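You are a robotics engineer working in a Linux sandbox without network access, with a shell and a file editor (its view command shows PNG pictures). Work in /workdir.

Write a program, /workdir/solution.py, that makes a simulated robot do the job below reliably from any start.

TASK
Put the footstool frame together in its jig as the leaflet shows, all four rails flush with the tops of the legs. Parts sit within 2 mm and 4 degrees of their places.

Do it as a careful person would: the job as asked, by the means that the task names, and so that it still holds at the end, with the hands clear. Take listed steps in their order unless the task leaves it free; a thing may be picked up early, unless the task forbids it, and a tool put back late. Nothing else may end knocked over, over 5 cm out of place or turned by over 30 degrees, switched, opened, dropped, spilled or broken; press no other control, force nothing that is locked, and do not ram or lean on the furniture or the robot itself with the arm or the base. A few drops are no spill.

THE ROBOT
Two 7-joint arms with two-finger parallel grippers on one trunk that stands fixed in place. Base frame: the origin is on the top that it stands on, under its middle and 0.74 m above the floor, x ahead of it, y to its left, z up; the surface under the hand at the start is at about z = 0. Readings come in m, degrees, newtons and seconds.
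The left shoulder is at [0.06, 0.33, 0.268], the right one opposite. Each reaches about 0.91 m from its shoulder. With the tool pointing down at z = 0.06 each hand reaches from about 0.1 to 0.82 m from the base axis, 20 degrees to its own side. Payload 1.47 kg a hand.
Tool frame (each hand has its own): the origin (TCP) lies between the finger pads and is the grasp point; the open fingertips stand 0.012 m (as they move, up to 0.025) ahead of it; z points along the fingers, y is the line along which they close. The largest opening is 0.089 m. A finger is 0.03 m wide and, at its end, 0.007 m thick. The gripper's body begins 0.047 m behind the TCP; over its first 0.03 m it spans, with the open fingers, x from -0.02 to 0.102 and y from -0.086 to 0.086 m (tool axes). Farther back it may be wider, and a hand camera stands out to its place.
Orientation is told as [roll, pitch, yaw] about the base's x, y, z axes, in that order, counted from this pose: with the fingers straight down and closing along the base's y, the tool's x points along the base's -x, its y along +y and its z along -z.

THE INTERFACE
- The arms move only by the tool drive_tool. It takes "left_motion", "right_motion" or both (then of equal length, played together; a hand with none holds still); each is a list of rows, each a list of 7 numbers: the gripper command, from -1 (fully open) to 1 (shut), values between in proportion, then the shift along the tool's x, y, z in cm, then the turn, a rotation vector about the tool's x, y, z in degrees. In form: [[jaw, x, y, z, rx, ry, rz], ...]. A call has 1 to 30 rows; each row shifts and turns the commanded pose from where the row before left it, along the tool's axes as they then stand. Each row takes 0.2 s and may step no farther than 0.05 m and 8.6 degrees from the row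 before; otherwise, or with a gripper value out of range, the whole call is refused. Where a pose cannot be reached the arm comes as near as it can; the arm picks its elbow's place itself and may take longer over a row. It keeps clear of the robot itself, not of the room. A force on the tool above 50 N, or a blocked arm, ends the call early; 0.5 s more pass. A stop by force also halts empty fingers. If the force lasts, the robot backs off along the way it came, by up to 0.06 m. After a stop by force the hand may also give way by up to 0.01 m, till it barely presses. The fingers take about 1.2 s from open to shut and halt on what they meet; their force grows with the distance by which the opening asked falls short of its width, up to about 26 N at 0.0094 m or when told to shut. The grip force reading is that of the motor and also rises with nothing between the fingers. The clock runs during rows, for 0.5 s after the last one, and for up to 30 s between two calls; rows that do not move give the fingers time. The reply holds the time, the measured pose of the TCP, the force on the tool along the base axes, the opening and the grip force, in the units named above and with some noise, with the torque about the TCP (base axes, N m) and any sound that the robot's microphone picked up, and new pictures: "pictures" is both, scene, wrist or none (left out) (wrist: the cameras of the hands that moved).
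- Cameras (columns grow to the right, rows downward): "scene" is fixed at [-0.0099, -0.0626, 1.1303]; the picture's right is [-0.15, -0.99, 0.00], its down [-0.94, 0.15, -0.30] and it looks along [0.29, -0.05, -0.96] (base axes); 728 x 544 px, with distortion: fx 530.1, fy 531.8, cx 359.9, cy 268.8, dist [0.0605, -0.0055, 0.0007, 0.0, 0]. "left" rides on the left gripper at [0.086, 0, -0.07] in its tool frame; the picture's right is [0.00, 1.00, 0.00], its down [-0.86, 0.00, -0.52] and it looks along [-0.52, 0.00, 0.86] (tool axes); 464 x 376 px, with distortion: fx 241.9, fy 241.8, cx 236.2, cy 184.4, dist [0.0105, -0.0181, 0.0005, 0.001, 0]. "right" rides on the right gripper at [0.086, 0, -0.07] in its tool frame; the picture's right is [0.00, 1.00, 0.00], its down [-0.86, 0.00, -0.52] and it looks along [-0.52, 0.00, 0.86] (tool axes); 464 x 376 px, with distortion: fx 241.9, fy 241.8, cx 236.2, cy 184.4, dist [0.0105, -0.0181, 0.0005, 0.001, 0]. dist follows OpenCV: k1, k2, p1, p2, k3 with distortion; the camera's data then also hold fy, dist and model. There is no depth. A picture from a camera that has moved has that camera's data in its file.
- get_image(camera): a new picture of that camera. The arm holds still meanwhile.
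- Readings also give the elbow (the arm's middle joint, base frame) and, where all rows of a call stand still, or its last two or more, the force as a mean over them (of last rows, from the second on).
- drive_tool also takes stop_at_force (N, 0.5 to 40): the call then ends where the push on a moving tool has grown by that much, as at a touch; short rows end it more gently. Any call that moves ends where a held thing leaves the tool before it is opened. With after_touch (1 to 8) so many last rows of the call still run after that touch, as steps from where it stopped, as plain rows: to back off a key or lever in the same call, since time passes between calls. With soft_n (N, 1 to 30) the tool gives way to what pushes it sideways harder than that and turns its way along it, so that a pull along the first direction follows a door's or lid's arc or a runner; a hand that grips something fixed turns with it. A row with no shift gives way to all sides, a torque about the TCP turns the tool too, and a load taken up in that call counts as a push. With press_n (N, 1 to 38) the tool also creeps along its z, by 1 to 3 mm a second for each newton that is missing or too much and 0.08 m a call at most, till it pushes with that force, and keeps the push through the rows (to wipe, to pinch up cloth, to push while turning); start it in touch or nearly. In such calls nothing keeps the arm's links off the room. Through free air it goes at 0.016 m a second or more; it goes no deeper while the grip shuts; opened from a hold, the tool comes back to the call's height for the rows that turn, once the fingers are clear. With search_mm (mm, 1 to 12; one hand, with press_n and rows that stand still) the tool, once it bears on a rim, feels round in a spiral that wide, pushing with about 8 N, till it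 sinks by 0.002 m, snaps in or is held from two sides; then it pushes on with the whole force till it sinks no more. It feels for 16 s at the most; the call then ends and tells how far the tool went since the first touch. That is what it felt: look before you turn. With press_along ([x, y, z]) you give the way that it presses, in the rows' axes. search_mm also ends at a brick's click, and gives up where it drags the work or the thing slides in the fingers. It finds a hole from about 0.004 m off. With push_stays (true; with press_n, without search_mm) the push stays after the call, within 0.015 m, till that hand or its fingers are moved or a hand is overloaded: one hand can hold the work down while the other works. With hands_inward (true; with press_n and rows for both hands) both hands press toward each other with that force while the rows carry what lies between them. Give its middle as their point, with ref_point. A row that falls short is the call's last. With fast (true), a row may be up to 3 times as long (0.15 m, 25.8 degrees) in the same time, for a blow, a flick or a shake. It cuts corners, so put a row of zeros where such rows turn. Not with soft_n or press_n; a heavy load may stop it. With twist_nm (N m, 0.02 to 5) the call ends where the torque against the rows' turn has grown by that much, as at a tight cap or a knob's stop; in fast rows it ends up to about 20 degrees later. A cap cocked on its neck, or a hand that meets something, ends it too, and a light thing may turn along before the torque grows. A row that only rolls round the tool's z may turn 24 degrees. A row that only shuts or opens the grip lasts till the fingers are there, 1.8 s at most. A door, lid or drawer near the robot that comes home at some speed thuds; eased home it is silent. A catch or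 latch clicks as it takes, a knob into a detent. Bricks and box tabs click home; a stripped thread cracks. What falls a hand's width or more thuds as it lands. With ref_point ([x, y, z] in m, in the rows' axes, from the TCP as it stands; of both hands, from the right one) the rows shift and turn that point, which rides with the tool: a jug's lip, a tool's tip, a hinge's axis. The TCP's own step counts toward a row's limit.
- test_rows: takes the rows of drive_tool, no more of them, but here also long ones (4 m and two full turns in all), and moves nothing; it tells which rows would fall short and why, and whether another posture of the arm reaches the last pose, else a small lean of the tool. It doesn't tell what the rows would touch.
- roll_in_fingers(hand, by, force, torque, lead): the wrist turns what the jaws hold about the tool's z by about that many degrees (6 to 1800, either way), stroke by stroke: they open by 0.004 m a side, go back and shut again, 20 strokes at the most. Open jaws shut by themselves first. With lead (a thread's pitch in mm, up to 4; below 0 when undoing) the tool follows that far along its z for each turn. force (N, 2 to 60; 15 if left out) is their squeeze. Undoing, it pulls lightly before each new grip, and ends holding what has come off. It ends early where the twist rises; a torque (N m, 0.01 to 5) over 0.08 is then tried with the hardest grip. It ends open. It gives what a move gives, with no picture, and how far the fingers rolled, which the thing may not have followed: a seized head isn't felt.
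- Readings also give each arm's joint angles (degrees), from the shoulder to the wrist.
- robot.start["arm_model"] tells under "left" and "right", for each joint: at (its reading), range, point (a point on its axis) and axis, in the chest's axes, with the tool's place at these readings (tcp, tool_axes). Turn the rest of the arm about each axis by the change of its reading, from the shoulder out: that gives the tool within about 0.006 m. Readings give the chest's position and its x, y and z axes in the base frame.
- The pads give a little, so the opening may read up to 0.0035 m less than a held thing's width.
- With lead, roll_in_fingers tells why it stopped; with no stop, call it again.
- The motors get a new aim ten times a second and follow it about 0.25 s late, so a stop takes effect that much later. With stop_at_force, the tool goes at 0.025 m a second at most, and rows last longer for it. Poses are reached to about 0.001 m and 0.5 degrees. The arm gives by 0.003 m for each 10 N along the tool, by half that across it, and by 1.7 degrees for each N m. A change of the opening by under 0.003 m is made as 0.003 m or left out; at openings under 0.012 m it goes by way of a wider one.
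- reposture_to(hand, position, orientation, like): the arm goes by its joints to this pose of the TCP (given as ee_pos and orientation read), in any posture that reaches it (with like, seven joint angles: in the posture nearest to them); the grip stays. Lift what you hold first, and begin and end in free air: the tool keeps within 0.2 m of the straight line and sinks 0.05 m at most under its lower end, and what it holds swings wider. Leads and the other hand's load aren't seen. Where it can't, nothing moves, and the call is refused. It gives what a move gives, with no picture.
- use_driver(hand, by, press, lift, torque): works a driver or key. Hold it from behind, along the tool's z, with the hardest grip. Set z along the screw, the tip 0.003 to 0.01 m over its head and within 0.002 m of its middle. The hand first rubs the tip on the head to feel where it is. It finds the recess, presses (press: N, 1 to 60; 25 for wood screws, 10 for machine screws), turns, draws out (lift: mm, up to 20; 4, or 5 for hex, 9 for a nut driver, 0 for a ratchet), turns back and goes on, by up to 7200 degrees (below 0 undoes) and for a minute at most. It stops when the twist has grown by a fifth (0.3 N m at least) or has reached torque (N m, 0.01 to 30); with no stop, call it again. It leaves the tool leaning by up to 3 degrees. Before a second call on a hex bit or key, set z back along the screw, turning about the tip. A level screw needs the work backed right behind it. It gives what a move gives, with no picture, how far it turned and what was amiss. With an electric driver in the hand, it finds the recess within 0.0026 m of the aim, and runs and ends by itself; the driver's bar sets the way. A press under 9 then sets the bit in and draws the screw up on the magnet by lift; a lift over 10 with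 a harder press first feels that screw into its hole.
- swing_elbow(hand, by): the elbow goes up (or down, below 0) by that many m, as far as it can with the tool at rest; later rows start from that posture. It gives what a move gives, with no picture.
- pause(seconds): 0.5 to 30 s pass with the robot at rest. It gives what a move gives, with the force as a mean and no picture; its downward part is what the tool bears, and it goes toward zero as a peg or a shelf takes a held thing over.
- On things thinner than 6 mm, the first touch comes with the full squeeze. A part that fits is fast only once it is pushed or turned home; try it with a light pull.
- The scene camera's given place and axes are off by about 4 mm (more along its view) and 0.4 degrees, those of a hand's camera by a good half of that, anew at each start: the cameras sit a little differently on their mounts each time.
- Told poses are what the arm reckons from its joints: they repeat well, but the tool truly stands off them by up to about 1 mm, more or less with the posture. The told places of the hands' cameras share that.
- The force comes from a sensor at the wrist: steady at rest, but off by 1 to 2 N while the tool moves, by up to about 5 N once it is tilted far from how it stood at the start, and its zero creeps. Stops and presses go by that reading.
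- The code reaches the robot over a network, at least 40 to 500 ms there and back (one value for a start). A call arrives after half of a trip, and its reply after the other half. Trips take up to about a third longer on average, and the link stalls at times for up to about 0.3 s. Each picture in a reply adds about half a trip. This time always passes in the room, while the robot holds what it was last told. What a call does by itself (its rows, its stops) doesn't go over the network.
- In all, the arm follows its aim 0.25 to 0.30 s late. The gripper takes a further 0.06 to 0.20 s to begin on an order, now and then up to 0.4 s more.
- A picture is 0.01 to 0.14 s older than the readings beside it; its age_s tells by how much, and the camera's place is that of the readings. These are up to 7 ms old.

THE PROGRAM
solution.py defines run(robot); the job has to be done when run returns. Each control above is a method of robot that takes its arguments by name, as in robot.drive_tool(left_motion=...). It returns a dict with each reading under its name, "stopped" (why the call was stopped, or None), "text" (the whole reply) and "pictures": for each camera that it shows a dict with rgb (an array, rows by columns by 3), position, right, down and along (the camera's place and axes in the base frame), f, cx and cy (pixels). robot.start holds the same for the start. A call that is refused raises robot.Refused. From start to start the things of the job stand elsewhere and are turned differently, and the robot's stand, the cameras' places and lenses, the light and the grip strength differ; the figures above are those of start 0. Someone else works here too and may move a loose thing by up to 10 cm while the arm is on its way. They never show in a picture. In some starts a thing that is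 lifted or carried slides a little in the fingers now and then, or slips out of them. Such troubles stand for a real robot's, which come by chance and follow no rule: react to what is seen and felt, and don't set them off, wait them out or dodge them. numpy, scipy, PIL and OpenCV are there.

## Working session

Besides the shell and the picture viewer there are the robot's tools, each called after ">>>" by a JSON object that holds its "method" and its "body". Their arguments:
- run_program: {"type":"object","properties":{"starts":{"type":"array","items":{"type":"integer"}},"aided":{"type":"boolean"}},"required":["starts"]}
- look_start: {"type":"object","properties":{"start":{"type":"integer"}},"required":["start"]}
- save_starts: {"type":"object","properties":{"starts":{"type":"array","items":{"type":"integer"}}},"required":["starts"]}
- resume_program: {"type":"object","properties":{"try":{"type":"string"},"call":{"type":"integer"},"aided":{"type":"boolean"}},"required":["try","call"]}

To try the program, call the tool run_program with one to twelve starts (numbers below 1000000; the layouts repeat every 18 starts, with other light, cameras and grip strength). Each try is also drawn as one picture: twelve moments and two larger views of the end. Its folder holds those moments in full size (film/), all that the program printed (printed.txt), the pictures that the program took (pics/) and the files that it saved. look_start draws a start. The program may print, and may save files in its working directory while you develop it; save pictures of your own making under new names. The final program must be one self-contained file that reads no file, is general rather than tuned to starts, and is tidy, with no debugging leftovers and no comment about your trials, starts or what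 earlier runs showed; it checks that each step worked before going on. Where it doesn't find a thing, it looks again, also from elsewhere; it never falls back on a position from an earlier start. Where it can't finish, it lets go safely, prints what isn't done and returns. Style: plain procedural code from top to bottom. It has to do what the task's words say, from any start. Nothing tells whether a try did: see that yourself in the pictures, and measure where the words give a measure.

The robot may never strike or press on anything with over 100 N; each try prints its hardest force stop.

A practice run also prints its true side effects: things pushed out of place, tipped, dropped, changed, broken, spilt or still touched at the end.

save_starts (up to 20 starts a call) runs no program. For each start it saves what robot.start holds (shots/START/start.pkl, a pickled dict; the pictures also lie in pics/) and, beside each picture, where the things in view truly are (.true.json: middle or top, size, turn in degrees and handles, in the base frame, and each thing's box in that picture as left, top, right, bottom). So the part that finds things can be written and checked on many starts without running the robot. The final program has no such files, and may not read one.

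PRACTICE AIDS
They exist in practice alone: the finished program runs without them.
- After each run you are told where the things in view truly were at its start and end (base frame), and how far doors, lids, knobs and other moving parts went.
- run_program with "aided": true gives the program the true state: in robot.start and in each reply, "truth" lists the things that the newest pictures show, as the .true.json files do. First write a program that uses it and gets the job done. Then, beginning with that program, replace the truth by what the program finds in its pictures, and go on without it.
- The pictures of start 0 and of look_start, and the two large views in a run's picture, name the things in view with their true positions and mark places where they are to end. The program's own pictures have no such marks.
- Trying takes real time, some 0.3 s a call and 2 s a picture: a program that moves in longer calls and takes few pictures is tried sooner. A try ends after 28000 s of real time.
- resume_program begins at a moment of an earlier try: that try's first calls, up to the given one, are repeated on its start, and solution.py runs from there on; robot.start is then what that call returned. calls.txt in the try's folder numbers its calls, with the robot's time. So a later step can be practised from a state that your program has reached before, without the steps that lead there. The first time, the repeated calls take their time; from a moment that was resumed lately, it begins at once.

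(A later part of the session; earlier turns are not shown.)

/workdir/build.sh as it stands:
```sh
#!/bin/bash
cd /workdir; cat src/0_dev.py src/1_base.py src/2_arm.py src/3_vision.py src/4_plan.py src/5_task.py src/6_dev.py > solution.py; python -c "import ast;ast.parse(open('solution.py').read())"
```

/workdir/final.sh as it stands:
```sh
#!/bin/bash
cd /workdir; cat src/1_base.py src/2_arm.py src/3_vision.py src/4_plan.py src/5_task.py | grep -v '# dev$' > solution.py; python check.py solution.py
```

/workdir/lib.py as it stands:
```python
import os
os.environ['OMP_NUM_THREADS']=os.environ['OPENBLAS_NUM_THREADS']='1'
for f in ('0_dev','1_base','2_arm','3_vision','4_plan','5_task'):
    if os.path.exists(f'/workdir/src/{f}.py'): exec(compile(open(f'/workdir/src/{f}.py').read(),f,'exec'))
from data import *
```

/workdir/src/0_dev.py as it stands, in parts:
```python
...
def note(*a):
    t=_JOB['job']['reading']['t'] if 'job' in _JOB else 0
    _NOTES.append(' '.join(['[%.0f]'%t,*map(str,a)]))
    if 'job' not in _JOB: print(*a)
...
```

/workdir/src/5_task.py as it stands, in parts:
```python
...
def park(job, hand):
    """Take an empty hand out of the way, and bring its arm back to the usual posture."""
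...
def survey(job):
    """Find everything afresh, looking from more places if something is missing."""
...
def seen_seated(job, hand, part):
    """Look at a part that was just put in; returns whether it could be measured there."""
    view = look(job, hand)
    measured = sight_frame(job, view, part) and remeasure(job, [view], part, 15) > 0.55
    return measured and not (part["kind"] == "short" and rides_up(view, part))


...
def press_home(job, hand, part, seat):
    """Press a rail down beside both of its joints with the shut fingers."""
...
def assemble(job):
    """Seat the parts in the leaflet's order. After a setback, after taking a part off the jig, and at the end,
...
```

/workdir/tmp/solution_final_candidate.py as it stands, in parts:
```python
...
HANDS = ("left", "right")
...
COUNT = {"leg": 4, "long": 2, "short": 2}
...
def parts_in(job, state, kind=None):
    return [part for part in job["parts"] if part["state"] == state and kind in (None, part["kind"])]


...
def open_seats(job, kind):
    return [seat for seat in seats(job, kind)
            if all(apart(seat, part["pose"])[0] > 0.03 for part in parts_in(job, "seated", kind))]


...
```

```bash
cd /workdir; cat mkres.py; cat runs/029_start324/notes.txt | head
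```

```text
# usage: mkres.py run t bodyfile : builds a solution.py that starts from the logged job state nearest to t
import sys,pickle,base64,subprocess,zlib
r,t,body=sys.argv[1],float(sys.argv[2]),sys.argv[3]
L=pickle.load(open(f'runs/{r}/log.pkl','rb'));e=min(L,key=lambda e:abs(e['reading']['t']-t))
job=e['job'];job.setdefault('failed',{'left':[],'right':[]})
subprocess.run('./build.sh')
s=open('solution.py').read()
s+='''

def run(robot):
    import base64,zlib
    job=_pickle.loads(zlib.decompress(base64.b64decode(%r)))
    job.update(robot=robot,reading=robot.pause(seconds=0.5));_JOB['job']=job
    try: body(job)
    finally: dump()
'''%base64.b64encode(zlib.compress(pickle.dumps(job)))+open(body).read()
open('solution.py','w').write(s)
calls=[l.split() for l in open(f'runs/{r}/calls.txt')]
print(e['tag'],e['reading']['t'],[c for c in calls if c[3]=='get_image' and 0<=float(c[1])-e['reading']['t']+0.06<1.5][:1])
[768] elbow [ -0.2 -37.   22.1 119.3  17.4  81.  -16.1] [  9.8 -35.   16.2 119.6  12.3  79.5 -11.3] [0.0002 0.0693]
[773] elbow [ 30.1 -49.8  21.1 124.9  22.5  88.8 -23.9] [ 52.4 -45.1  10.5 125.8  10.5  84.2 -11.1] [0.0003 0.2049]
[780] elbow [  70.1  -24.7  -17.2  111.1   -2.2   94.  -105.4] [  70.1  -24.7  -17.2  111.1   -2.2   94.  -105.4] [0.0002 0.175 ]
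[798] elbow [  9.3 -41.3 -21.7 116.6 -14.3 102.   19.2] [  2.1 -39.6 -18.1 116.7 -11.5 101.1  15.5] [0.0001 0.0796]
[798] reposture left [  2.1 -39.6 -18.1 116.7 -11.5 101.1  15.5]
[812] elbow [  1.7 -36.3  21.1 119.1  16.1  80.8 -14.8] [ 11.1 -34.7  15.3 119.6  11.5  79.4 -10.5] [0.0004 0.1585]
[818] elbow [ 31.2 -49.4  20.4 125.1  21.8  88.2 -23.4] [ 53.7 -45.    9.7 126.1   9.8  83.6 -10.5] [0.001  0.0919]
[824] elbow [  73.5  -25.2  -19.5  111.1   -3.4   94.1 -104.5] [  73.5  -25.2  -19.4  111.1   -3.4   94.1 -104.4] [0.0001 0.0579]
[842] elbow [  9.2 -41.4 -21.5 116.6 -14.5 102.2  19.7] [-24.9 -36.6  -2.9 117.2  -1.9  99.2   2.7] [0.0003 0.1707]
[859] elbow [ -4.2 -20.   16.1 118.    7.1  61.2  -5.3] [ -4.2 -20.   16.1 118.    7.1  61.2  -5.4] [0.0003 0.1578]
```

```bash
cd /workdir; cat > tmp/body324.py <<'E'
def body(job):
    part = parts_in(job,'seated','short')[0]
    seat = part['pose']
    seen = seen_seated(job,'right',part); note('seen',seen)
    if not seen:
        press_home(job,'right',part,seat); note('seen',seen_seated(job,'right',part))
    survey(job); assemble(job)
    for hand in HANDS: park(job,hand)
    print([len(open_seats(job,k)) for k in COUNT])
E
python mkres.py 027_start324 748 tmp/body324.py
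```

```text
seen_seated 747.7 [['466', '747.9', 's', 'get_image']]
```

>>> {"method": "resume_program", "body": {"try": "027_start324", "call": 466}}

```text
start 324: the program ran to its end; ended at 1443 s after 469 calls; force stops 0; side effects: none; picture: runs/030_start324/film.png
truly, at the start (base frame, m): slotted leg middle [0.321, 0.193, 0.075], turned 25.0 degrees; slotted leg middle [0.153, 0.176, 0.075], turned -66.0 degrees; slotted leg middle [0.362, 0.371, 0.075], turned 124.0 degrees; slotted leg middle [0.237, 0.368, 0.075], turned -40.0 degrees; long oak rail middle [0.287, -0.263, 0.018], turned -2.0 degrees; short walnut rail middle [0.395, -0.315, 0.018], turned 171.0 degrees; long oak rail middle [0.36, -0.545, 0.018], turned 179.0 degrees; short walnut rail middle [0.249, -0.406, 0.018], turned -167.0 degrees; footstool leaflet middle [0.62, -0.015, 0.133], turned -86.0 degrees
truly, at the end (base frame, m): slotted leg middle [0.405, -0.155, 0.087], turned 0.0 degrees; slotted leg middle [0.255, -0.155, 0.087], turned -90.0 degrees; slotted leg middle [0.405, 0.055, 0.087], turned 90.0 degrees; slotted leg middle [0.255, 0.055, 0.087], turned 180.0 degrees; long oak rail middle [0.255, -0.05, 0.144], turned 90.0 degrees; short walnut rail middle [0.33, 0.055, 0.144], turned 180.0 degrees; long oak rail middle [0.405, -0.05, 0.144], turned -90.0 degrees; short walnut rail middle [0.331, -0.155, 0.144], turned 180.0 degrees
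[0, 0, 0]
{'MOVE': 4, 'FAILED': 0, 'DROPPED': 0, 'PRESS': 0, 'TAP': 7, 'CAP': 0} 868
```

```bash
cd /workdir; grep -E "MOVE|seen|rides|TAP|FAILED|found" runs/030_start324/notes.txt | cut -c1-150; ./final.sh
```

```text
[750] rides up? [np.float64(1.4), np.float64(4.4), np.float64(3.7)]
[750] seen False
[775] rides up? [np.float64(2.7), np.float64(3.7), np.float64(3.2)]
[775] seen False
[868] found short (332.9 55.6 156.9 | 0.27 -5.03 179.94) 0.8
[868] found short (248.7 -405.8 17.9 | -0.01 0.01 -167.32) 0.79
[868] MOVE left short (332.9 55.6 156.9 | 0.27 -5.03 179.94) (0.0 0.0 12.9 | 180.00 0.00 180.00) 2.3 0.032 ['spot']
[1012] found short (430.2 352.1 18.5 | 0.00 -0.02 0.31) 0.81
[1012] found short (248.7 -405.9 17.8 | 0.01 0.01 12.70) 0.78
[1012] MOVE left long (255.1 -43.9 144.6 | 0.02 -0.05 89.86) (-40.0 0.0 12.9 | 180.00 0.00 180.00) 6.5 0.032 []
[1059] TAP long 0.036 0 -0.0 [-0.1  -0.01]
[1190] found short (430.1 352.1 18.7 | -0.00 -0.01 0.28) 0.83
[1190] found short (248.6 -405.9 17.7 | 0.01 -0.00 12.68) 0.79
[1190] MOVE left short (430.1 352.1 18.7 | -0.00 -0.01 0.28) (28.0 -0.0 12.9 | 180.00 0.00 -0.00) 6.3 0.032 []
[1242] TAP short 0.036 0 -0.3 [0.4 0. ]
[1250] TAP short 0.018 0 0.1 [0.5  0.02]
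[1256] TAP short 0.011999999999999999 0 -0.4 [0.7  0.03]
[1273] rides up? [np.float64(5.1), np.float64(1.9), np.float64(2.8)]
[1273] MOVE right short (248.6 -405.9 17.7 | 0.01 -0.00 12.68) (28.0 -0.0 15.9 | 180.00 15.00 -0.00) 10.3 0.032 []
[1322] TAP short 0.036 0 -0.3 [ 0. -0.]
[1330] TAP short 0.018 0 0.7 [ 0.1  -0.02]
[1336] TAP short 0.011999999999999999 0 -0.3 [0.   0.01]
[1354] rides up? [np.float64(6.7), np.float64(2.8), np.float64(3.9)]
unused globals []
1983 lines; over 120: 0
```

>>> {"method": "run_program", "body": {"starts": [336,337,338,339,340,341,342,343,344,345,346,347]}}

```text
start 336: the program ran to its end; ended at 1378 s after 801 calls; force stops 0; side effects: none; picture: runs/031_start336/film.png
truly, at the start (base frame, m): slotted leg middle [0.208, 0.454, 0.075], turned -130.0 degrees; slotted leg middle [0.442, 0.558, 0.075], turned -37.0 degrees; slotted leg middle [0.232, 0.569, 0.075], turned -69.0 degrees; slotted leg middle [0.333, 0.577, 0.075], turned -113.0 degrees; long oak rail middle [0.253, 0.037, 0.018], turned -1.0 degrees; short walnut rail middle [0.298, -0.104, 0.018], turned -177.0 degrees; long oak rail middle [0.275, -0.038, 0.018], turned -8.0 degrees; short walnut rail middle [0.118, -0.161, 0.018], turned 13.0 degrees; footstool leaflet middle [0.609, 0.261, 0.133], turned -93.0 degrees
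truly, at the end (base frame, m): slotted leg middle [0.255, 0.145, 0.087], turned 90.0 degrees; slotted leg middle [0.255, 0.355, 0.087], turned 0.0 degrees; slotted leg middle [0.405, 0.355, 0.087], turned -90.0 degrees; slotted leg middle [0.405, 0.145, 0.087], turned -90.0 degrees; long oak rail middle [0.405, 0.25, 0.144], turned -90.0 degrees; short walnut rail middle [0.33, 0.355, 0.144], turned 180.0 degrees; long oak rail middle [0.255, 0.25, 0.144], turned 90.0 degrees; short walnut rail middle [0.33, 0.145, 0.144], turned 0.0 degrees; new spindle middle [0.295, -0.64, 0.075], turned -90.0 degrees; split spindle middle [0.345, -0.64, 0.075], turned -90.0 degrees; spindle holder middle [0.32, -0.64, 0.015], turned -90.0 degrees
The frame is together in its jig.

start 337: the program ran to its end; ended at 980 s after 572 calls; force stops 0; side effects: none; picture: runs/031_start337/film.png
truly, at the start (base frame, m): slotted leg middle [0.51, 0.419, 0.075], turned 92.0 degrees; slotted leg middle [0.142, 0.097, 0.075], turned -56.0 degrees; slotted leg middle [0.198, 0.283, 0.075], turned -11.0 degrees; slotted leg middle [0.268, 0.498, 0.075], turned 72.0 degrees; long oak rail middle [0.191, -0.132, 0.018], turned -31.0 degrees; short walnut rail middle [0.423, -0.281, 0.018], turned 0.0 degrees; long oak rail middle [0.296, -0.24, 0.018], turned -179.0 degrees; short walnut rail middle [0.37, -0.358, 0.018], turned 5.0 degrees; footstool leaflet middle [0.584, -0.016, 0.133], turned -96.0 degrees
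truly, at the end (base frame, m): slotted leg middle [0.405, 0.155, 0.087], turned 90.0 degrees; slotted leg middle [0.405, -0.055, 0.087], turned -90.0 degrees; slotted leg middle [0.255, -0.055, 0.087], turned -90.0 degrees; slotted leg middle [0.255, 0.155, 0.087], turned -90.0 degrees; long oak rail middle [0.255, 0.05, 0.144], turned -90.0 degrees; short walnut rail middle [0.33, 0.155, 0.144], turned 0.0 degrees; long oak rail middle [0.405, 0.051, 0.144], turned -90.0 degrees; short walnut rail middle [0.331, -0.055, 0.144], turned 0.0 degrees
The frame is together in its jig.

start 338: the program ran to its end; ended at 931 s after 554 calls; force stops 0; side effects: none; picture: runs/031_start338/film.png
truly, at the start (base frame, m): slotted leg middle [0.081, 0.192, 0.075], turned 77.0 degrees; slotted leg middle [0.426, 0.151, 0.075], turned -150.0 degrees; slotted leg middle [0.406, 0.238, 0.075], turned -91.0 degrees; slotted leg middle [0.321, 0.217, 0.075], turned -87.0 degrees; long oak rail middle [0.197, -0.235, 0.018], turned 174.0 degrees; short walnut rail middle [0.344, -0.358, 0.018], turned -7.0 degrees; long oak rail middle [0.383, -0.302, 0.018], turned -2.0 degrees; short walnut rail middle [0.362, -0.504, 0.018], turned 76.0 degrees; footstool leaflet middle [0.589, 0.078, 0.133], turned -90.0 degrees
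truly, at the end (base frame, m): slotted leg middle [0.255, 0.055, 0.087], turned 90.0 degrees; slotted leg middle [0.255, -0.155, 0.087], turned 180.0 degrees; slotted leg middle [0.405, -0.155, 0.087], turned -180.0 degrees; slotted leg middle [0.405, 0.055, 0.087], turned -90.0 degrees; long oak rail middle [0.405, -0.05, 0.144], turned 90.0 degrees; short walnut rail middle [0.33, 0.055, 0.144], turned 0.0 degrees; long oak rail middle [0.255, -0.05, 0.144], turned 90.0 degrees; short walnut rail middle [0.331, -0.155, 0.144], turned -180.0 degrees
The frame is together in its jig.

start 339: the program ran to its end; ended at 687 s after 501 calls; force stops 0; side effects: none; picture: runs/031_start339/film.png
truly, at the start (base frame, m): slotted leg middle [0.177, 0.163, 0.075], turned -51.0 degrees; slotted leg middle [0.358, 0.362, 0.075], turned 150.0 degrees; slotted leg middle [0.425, 0.383, 0.075], turned -94.0 degrees; slotted leg middle [0.151, 0.548, 0.075], turned 79.0 degrees; long oak rail middle [0.358, -0.05, 0.018], turned -168.0 degrees; short walnut rail middle [0.472, -0.196, 0.018], turned 6.0 degrees; long oak rail middle [0.383, -0.121, 0.018], turned -3.0 degrees; short walnut rail middle [0.196, -0.224, 0.018], turned -19.0 degrees; footstool leaflet middle [0.605, 0.23, 0.133], turned -94.0 degrees
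truly, at the end (base frame, m): slotted leg middle [0.255, 0.045, 0.087], turned -90.0 degrees; slotted leg middle [0.405, 0.255, 0.087], turned -180.0 degrees; slotted leg middle [0.405, 0.045, 0.087], turned -90.0 degrees; slotted leg middle [0.255, 0.255, 0.087], turned -90.0 degrees; long oak rail middle [0.255, 0.15, 0.144], turned -90.0 degrees; short walnut rail middle [0.331, 0.255, 0.144], turned 0.0 degrees; long oak rail middle [0.405, 0.15, 0.144], turned 90.0 degrees; short walnut rail middle [0.33, 0.045, 0.144], turned 0.0 degrees; new spindle middle [0.295, -0.74, 0.075], turned -90.0 degrees; split spindle middle [0.345, -0.74, 0.075], turned -90.0 degrees
The frame is together in its jig.

start 340: the program ran to its end; ended at 1408 s after 902 calls; force stops 0; side effects: none; picture: runs/031_start340/film.png
truly, at the start (base frame, m): slotted leg middle [0.334, 0.276, 0.075], turned 173.0 degrees; slotted leg middle [0.251, 0.365, 0.075], turned 88.0 degrees; slotted leg middle [0.205, 0.298, 0.075], turned -120.0 degrees; slotted leg middle [0.419, 0.282, 0.075], turned 41.0 degrees; long oak rail middle [0.35, -0.14, 0.018], turned -1.0 degrees; short walnut rail middle [0.309, -0.262, 0.018], turned -10.0 degrees; long oak rail middle [0.357, -0.203, 0.018], turned 3.0 degrees; short walnut rail middle [0.431, -0.425, 0.018], turned 161.0 degrees; footstool leaflet middle [0.6, 0.167, 0.133], turned -95.0 degrees
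truly, at the end (base frame, m): slotted leg middle [0.255, -0.055, 0.087], turned 90.0 degrees; slotted leg middle [0.405, 0.155, 0.087], turned 90.0 degrees; slotted leg middle [0.255, 0.155, 0.087], turned 180.0 degrees; slotted leg middle [0.405, -0.055, 0.087], turned 90.0 degrees; long oak rail middle [0.405, 0.05, 0.144], turned 90.0 degrees; short walnut rail middle [0.33, 0.155, 0.144], turned 0.0 degrees; long oak rail middle [0.255, 0.051, 0.144], turned 90.0 degrees; short walnut rail middle [0.33, -0.054, 0.144], turned -180.0 degrees
The frame is together in its jig.

start 341: the program ran to its end; ended at 968 s after 581 calls; force stops 0; side effects: none; picture: runs/031_start341/film.png
truly, at the start (base frame, m): slotted leg middle [0.303, 0.297, 0.075], turned -154.0 degrees; slotted leg middle [0.266, 0.173, 0.075], turned 143.0 degrees; slotted leg middle [0.21, 0.329, 0.075], turned 169.0 degrees; slotted leg middle [0.455, 0.235, 0.075], turned -52.0 degrees; long oak rail middle [0.103, -0.105, 0.018], turned -84.0 degrees; short walnut rail middle [0.159, -0.425, 0.006], turned -6.0 degrees; long oak rail middle [0.275, -0.297, 0.018], turned -15.0 degrees; short walnut rail middle [0.425, -0.442, 0.018], turned 51.0 degrees; footstool leaflet middle [0.602, -0.041, 0.133], turned -91.0 degrees
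truly, at the end (base frame, m): slotted leg middle [0.405, 0.055, 0.087], turned -180.0 degrees; slotted leg middle [0.405, -0.155, 0.087], turned 90.0 degrees; slotted leg middle [0.255, 0.055, 0.087], turned 90.0 degrees; slotted leg middle [0.255, -0.155, 0.087], turned -90.0 degrees; long oak rail middle [0.255, -0.05, 0.144], turned 90.0 degrees; short walnut rail middle [0.33, -0.155, 0.144], turned 180.0 degrees; long oak rail middle [0.405, -0.049, 0.144], turned 90.0 degrees; short walnut rail middle [0.33, 0.055, 0.144], turned 0.0 degrees
The frame is together in its jig.

start 342: the program ran to its end; ended at 791 s after 519 calls; force stops 0; side effects: none; picture: runs/031_start342/film.png
truly, at the start (base frame, m): slotted leg middle [0.321, 0.193, 0.075], turned 25.0 degrees; slotted leg middle [0.153, 0.176, 0.075], turned -66.0 degrees; slotted leg middle [0.362, 0.371, 0.075], turned 124.0 degrees; slotted leg middle [0.237, 0.368, 0.075], turned -40.0 degrees; long oak rail middle [0.287, -0.263, 0.018], turned -2.0 degrees; short walnut rail middle [0.395, -0.315, 0.018], turned 171.0 degrees; long oak rail middle [0.36, -0.545, 0.018], turned 179.0 degrees; short walnut rail middle [0.249, -0.406, 0.018], turned -167.0 degrees; footstool leaflet middle [0.62, -0.015, 0.133], turned -86.0 degrees
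truly, at the end (base frame, m): slotted leg middle [0.405, -0.155, 0.087], turned 0.0 degrees; slotted leg middle [0.255, -0.155, 0.087], turned -90.0 degrees; slotted leg middle [0.405, 0.055, 0.087], turned 90.0 degrees; slotted leg middle [0.255, 0.055, 0.087], turned -180.0 degrees; long oak rail middle [0.255, -0.05, 0.144], turned 90.0 degrees; short walnut rail middle [0.331, 0.055, 0.144], turned -180.0 degrees; long oak rail middle [0.405, -0.05, 0.144], turned -90.0 degrees; short walnut rail middle [0.33, -0.155, 0.144], turned -180.0 degrees
The frame is together in its jig.

start 343: the program ran to its end; ended at 655 s after 493 calls; force stops 0; side effects: none; picture: runs/031_start343/film.png
truly, at the start (base frame, m): slotted leg middle [0.238, 0.263, 0.075], turned 79.0 degrees; slotted leg middle [0.346, 0.294, 0.075], turned -44.0 degrees; slotted leg middle [0.344, 0.223, 0.075], turned 42.0 degrees; long oak rail middle [0.291, -0.182, 0.018], turned -3.0 degrees; short walnut rail middle [0.202, -0.464, 0.018], turned 28.0 degrees; long oak rail middle [0.47, -0.278, 0.018], turned 171.0 degrees; short walnut rail middle [0.288, -0.344, 0.018], turned 3.0 degrees; footstool leaflet middle [0.585, 0.058, 0.133], turned -86.0 degrees
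truly, at the end (base frame, m): slotted leg middle [0.405, 0.105, 0.087], turned 90.0 degrees; slotted leg middle [0.405, -0.105, 0.087], turned 180.0 degrees; slotted leg middle [0.255, 0.105, 0.087], turned 0.0 degrees; slotted leg middle [0.255, -0.105, 0.087], turned 0.0 degrees; long oak rail middle [0.405, 0.0, 0.144], turned 90.0 degrees; short walnut rail middle [0.329, -0.105, 0.144], turned 0.0 degrees; long oak rail middle [0.255, 0.0, 0.144], turned -90.0 degrees; short walnut rail middle [0.33, 0.105, 0.144], turned 0.0 degrees
The frame is together in its jig.

start 344: the program ran to its end; ended at 730 s after 495 calls; force stops 0; side effects: none; picture: runs/031_start344/film.png
truly, at the start (base frame, m): slotted leg middle [0.454, 0.193, 0.075], turned 87.0 degrees; slotted leg middle [0.255, 0.067, 0.075], turned -137.0 degrees; slotted leg middle [0.15, -0.077, 0.075], turned -45.0 degrees; slotted leg middle [0.09, 0.079, 0.075], turned 49.0 degrees; long oak rail middle [0.333, -0.342, 0.018], turned 0.0 degrees; short walnut rail middle [0.363, -0.473, 0.018], turned 7.0 degrees; long oak rail middle [0.338, -0.409, 0.018], turned -4.0 degrees; short walnut rail middle [0.352, -0.644, 0.018], turned 137.0 degrees; footstool leaflet middle [0.632, -0.036, 0.133], turned -91.0 degrees
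truly, at the end (base frame, m): slotted leg middle [0.405, -0.045, 0.087], turned 0.0 degrees; slotted leg middle [0.405, -0.255, 0.087], turned 180.0 degrees; slotted leg middle [0.255, -0.255, 0.087], turned -90.0 degrees; slotted leg middle [0.255, -0.045, 0.087], turned -90.0 degrees; long oak rail middle [0.405, -0.15, 0.144], turned 90.0 degrees; short walnut rail middle [0.33, -0.045, 0.144], turned 0.0 degrees; long oak rail middle [0.255, -0.15, 0.144], turned 90.0 degrees; short walnut rail middle [0.33, -0.255, 0.144], turned -180.0 degrees
The frame is together in its jig.

start 345: the program ran to its end; ended at 806 s after 555 calls; force stops 0; side effects: none; picture: runs/031_start345/film.png
truly, at the start (base frame, m): slotted leg middle [0.282, 0.062, 0.075], turned 32.0 degrees; slotted leg middle [0.405, 0.143, 0.075], turned 174.0 degrees; slotted leg middle [0.277, 0.217, 0.075], turned 91.0 degrees; slotted leg middle [0.107, 0.178, 0.075], turned -56.0 degrees; long oak rail middle [0.351, -0.374, 0.018], turned -5.0 degrees; short walnut rail middle [0.253, -0.451, 0.018], turned -7.0 degrees; long oak rail middle [0.318, -0.318, 0.018], turned -4.0 degrees; short walnut rail middle [0.501, -0.507, 0.018], turned 56.0 degrees; footstool leaflet middle [0.622, -0.135, 0.133], turned -86.0 degrees
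truly, at the end (base frame, m): slotted leg middle [0.405, -0.255, 0.087], turned 0.0 degrees; slotted leg middle [0.255, -0.255, 0.087], turned 90.0 degrees; slotted leg middle [0.405, -0.045, 0.087], turned 0.0 degrees; slotted leg middle [0.255, -0.045, 0.087], turned -90.0 degrees; long oak rail middle [0.405, -0.15, 0.144], turned 90.0 degrees; short walnut rail middle [0.33, -0.045, 0.144], turned 0.0 degrees; long oak rail middle [0.255, -0.15, 0.144], turned 90.0 degrees; short walnut rail middle [0.33, -0.255, 0.144], turned 0.0 degrees
The frame is together in its jig.

start 346: the program ran to its end; ended at 695 s after 499 calls; force stops 0; side effects: none; picture: runs/031_start346/film.png
truly, at the start (base frame, m): slotted leg middle [0.244, 0.303, 0.075], turned 46.0 degrees; slotted leg middle [0.186, 0.087, 0.075], turned -78.0 degrees; slotted leg middle [0.147, -0.063, 0.075], turned -47.0 degrees; slotted leg middle [0.419, 0.18, 0.075], turned -180.0 degrees; long oak rail middle [0.379, -0.235, 0.018], turned 1.0 degrees; short walnut rail middle [0.325, -0.295, 0.018], turned -170.0 degrees; long oak rail middle [0.217, -0.5, 0.018], turned 2.0 degrees; short walnut rail middle [0.327, -0.399, 0.018], turned 5.0 degrees; footstool leaflet middle [0.598, 0.028, 0.133], turned -89.0 degrees
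truly, at the end (base frame, m): slotted leg middle [0.255, 0.055, 0.087], turned 0.0 degrees; slotted leg middle [0.255, -0.155, 0.087], turned -90.0 degrees; slotted leg middle [0.405, -0.155, 0.087], turned -180.0 degrees; slotted leg middle [0.405, 0.055, 0.087], turned -180.0 degrees; long oak rail middle [0.255, -0.05, 0.144], turned 90.0 degrees; short walnut rail middle [0.33, 0.055, 0.144], turned -180.0 degrees; long oak rail middle [0.405, -0.05, 0.144], turned 90.0 degrees; short walnut rail middle [0.33, -0.155, 0.144], turned 0.0 degrees
The frame is together in its jig.

start 347: the program ran to its end; ended at 808 s after 585 calls; force stops 0; side effects: none; picture: runs/031_start347/film.png
truly, at the start (base frame, m): slotted leg middle [0.139, -0.029, 0.075], turned 173.0 degrees; slotted leg middle [0.319, 0.142, 0.075], turned 172.0 degrees; slotted leg middle [0.392, 0.214, 0.075], turned -175.0 degrees; slotted leg middle [0.413, 0.074, 0.075], turned -152.0 degrees; long oak rail middle [0.201, -0.217, 0.018], turned 89.0 degrees; short walnut rail middle [0.154, -0.552, 0.018], turned -83.0 degrees; long oak rail middle [0.384, -0.333, 0.018], turned -4.0 degrees; short walnut rail middle [0.372, -0.481, 0.018], turned -65.0 degrees; footstool leaflet middle [0.605, -0.088, 0.133], turned -87.0 degrees
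truly, at the end (base frame, m): slotted leg middle [0.255, -0.255, 0.087], turned 90.0 degrees; slotted leg middle [0.255, -0.045, 0.087], turned -180.0 degrees; slotted leg middle [0.405, -0.045, 0.087], turned -180.0 degrees; slotted leg middle [0.405, -0.254, 0.087], turned -180.0 degrees; long oak rail middle [0.255, -0.15, 0.144], turned -90.0 degrees; short walnut rail middle [0.33, -0.255, 0.144], turned 0.0 degrees; long oak rail middle [0.405, -0.149, 0.144], turned 90.0 degrees; short walnut rail middle [0.33, -0.045, 0.144], turned 0.0 degrees
The frame is together in its jig.
```

View /workdir/runs/031_start336/film.png

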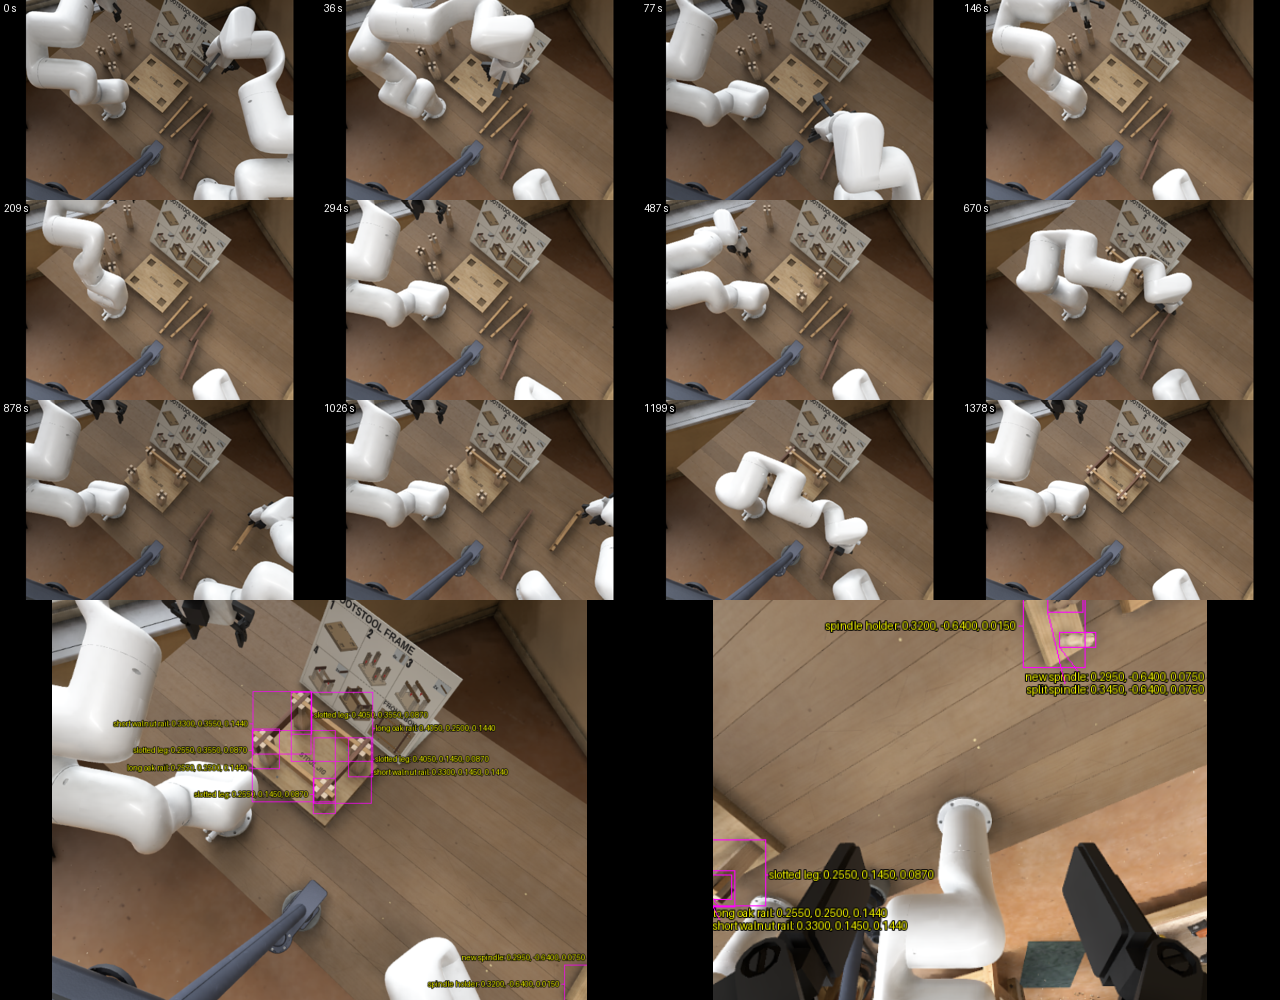

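View /workdir/runs/031_start340/film.png

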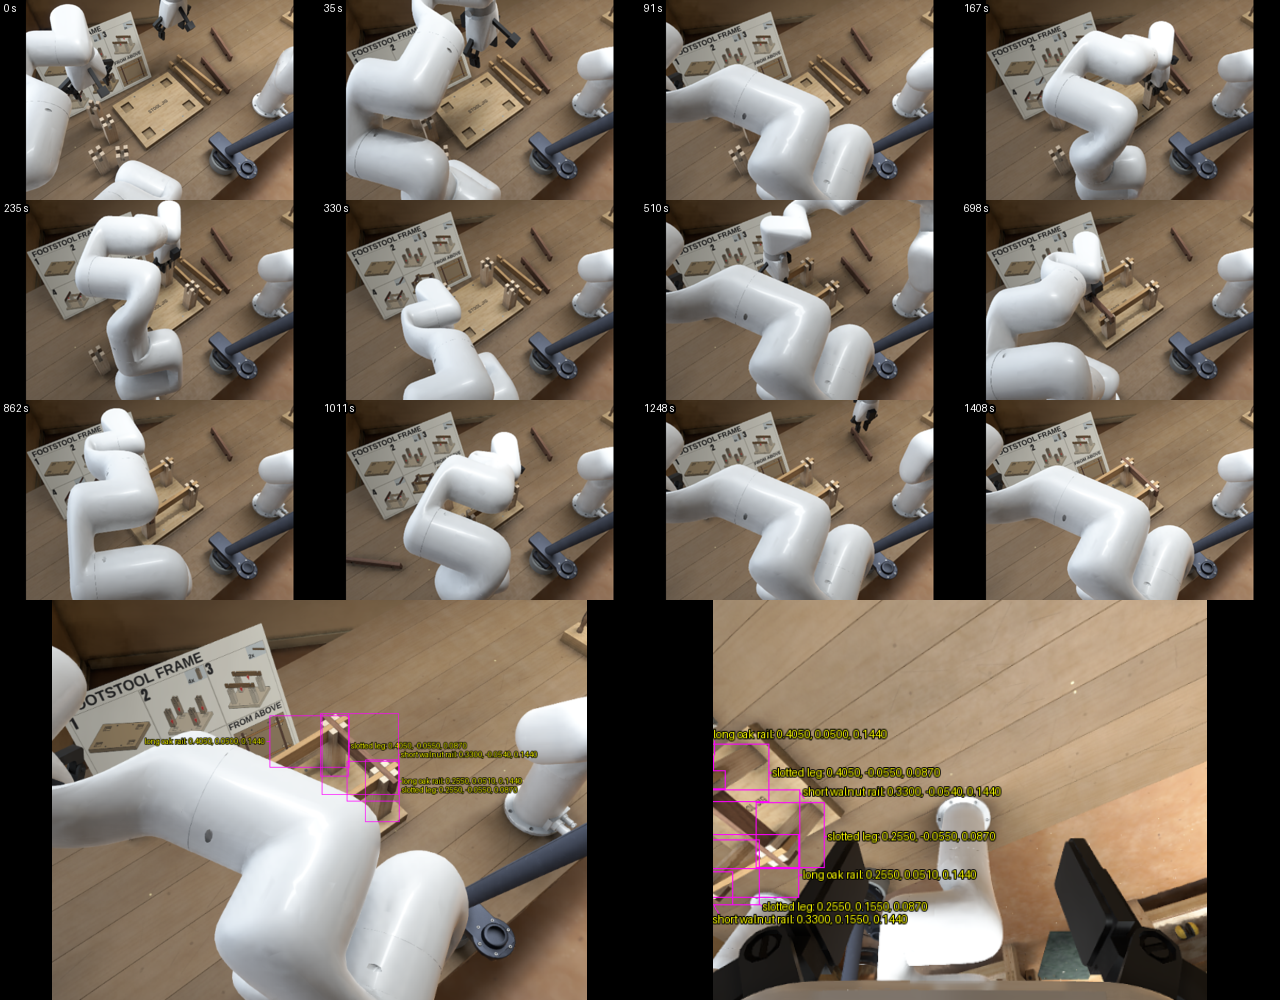

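```bash
cd /workdir; for s in 336 337 338 339 340 341 342 343 344 345 346 347; do echo $s $(ls runs/031_start$s/pics/*.png | wc -l) $(grep -c reposture runs/031_start$s/calls.txt); done; ls runs/031_start336 runs/031_start336/pics | head -20; cat runs/031_start336/pics/$(ls runs/031_start336/pics | grep json | sed -n 5p) | head -40; cat replay.py
```

```text
336 151 11
337 113 5
338 108 6
339 100 5
340 174 11
341 113 6
342 103 5
343 99 4
344 99 4
345 108 6
346 100 4
347 110 8
runs/031_start336:
calls.txt
film
film.png
pics
printed.txt
solution.py

runs/031_start336/pics:
000_left.json
000_left.png
000_right.json
000_right.png
000_scene.json
000_scene.png
011_left.json
011_left.png
016_left.json
016_left.png
022_left.json
{"position": [0.4856, 0.3305, 0.5088], "right": [-0.0001, -1.0, -0.0036], "down": [-0.9594, -0.0008, 0.2822], "along": [-0.2822, 0.0034, -0.9594], "f": 241.9, "cx": 236.2, "cy": 184.4, "fy": 241.8, "dist": [0.0105, -0.0181, 0.0005, 0.001, 0], "model": "radial", "age_s": 0.047}from lib import *
import json,glob,pickle,sys
def pic(f):
    d=json.load(open(f[:-4]+'.json'));d['rgb']=cv2.imread(f)[...,::-1].copy();return d
def new_job(start):
    st=pickle.load(open(f'shots/{start}/start.pkl','rb'))
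    job = {"robot": None, "reading": st, "arms": {hand: arm_model(st, hand) for hand in HANDS},
           "jig": None, "leaflet": None, "parts": [], "load": dict.fromkeys(HANDS), "jaw": dict.fromkeys(HANDS, -1.0),
           "camera_error": dict.fromkeys(HANDS, np.eye(4)), "failed": {hand: [] for hand in HANDS}}
    job["parked"] = {hand + "_joint angles": np.degrees(postures(arm, [pose_by_base(job, hand, *PARK)])[0][0]) for hand, arm in job["arms"].items()}
    job['aim']={h:pose_by_base(job,h,*PARK) for h in HANDS}
    return job
def views_of(job,fs): return [make_view(job,'left' if 'left' in f else 'right',pic(f),0.0888) for f in fs]
def files(run): return sorted((f for f in glob.glob(f'runs/{run}/pics/*.png') if not f.split('/')[-1].startswith('000')),key=lambda f:int(f.split('/')[-1].split('_')[0]))
def first(run,n=12):
    job=new_job(run.split('start')[1]);fs=files(run);v=views_of(job,fs[:n]);find_jig(job,v);job['leaflet']=find_leaflet(v);return job,fs
```

```bash
cd /workdir; cat > q5.py <<'E'
import sys,glob,cv2,numpy as np
run,a,b=sys.argv[1],float(sys.argv[2]),float(sys.argv[3]); skip=int(sys.argv[4]) if len(sys.argv)>4 else 1
T={int(l.split()[0]):float(l.split()[1]) for l in open(f'runs/{run}/calls.txt')}
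import json
fs=sorted(glob.glob(f'runs/{run}/pics/*.png'),key=lambda f:int(f.split('/')[-1].split('_')[0]))
ims=[]
for f in fs:
    n=int(f.split('/')[-1].split('_')[0])
    if n==0 or not a<=T.get(n,-1)<=b: continue
    if json.load(open(f[:-4]+'.json'))['position'][2]>0.40: continue
    im=cv2.resize(cv2.imread(f),(232,188),interpolation=cv2.INTER_AREA)
    cv2.putText(im,f"{T[n]:.0f} {f.split('_')[-1][0]}",(3,14),0,.5,(0,255,255),2); ims.append(im)
ims=ims[::skip]
while len(ims)%8: ims.append(ims[0]*0)
cv2.imwrite(f'tmp/q5_{run[-3:]}.png',np.vstack([np.hstack(ims[k:k+8]) for k in range(0,len(ims),8)]))
print(len(ims))
E
python q5.py 031_start336 90 1150; python q5.py 031_start340 450 1300
```

```text
64
72
```

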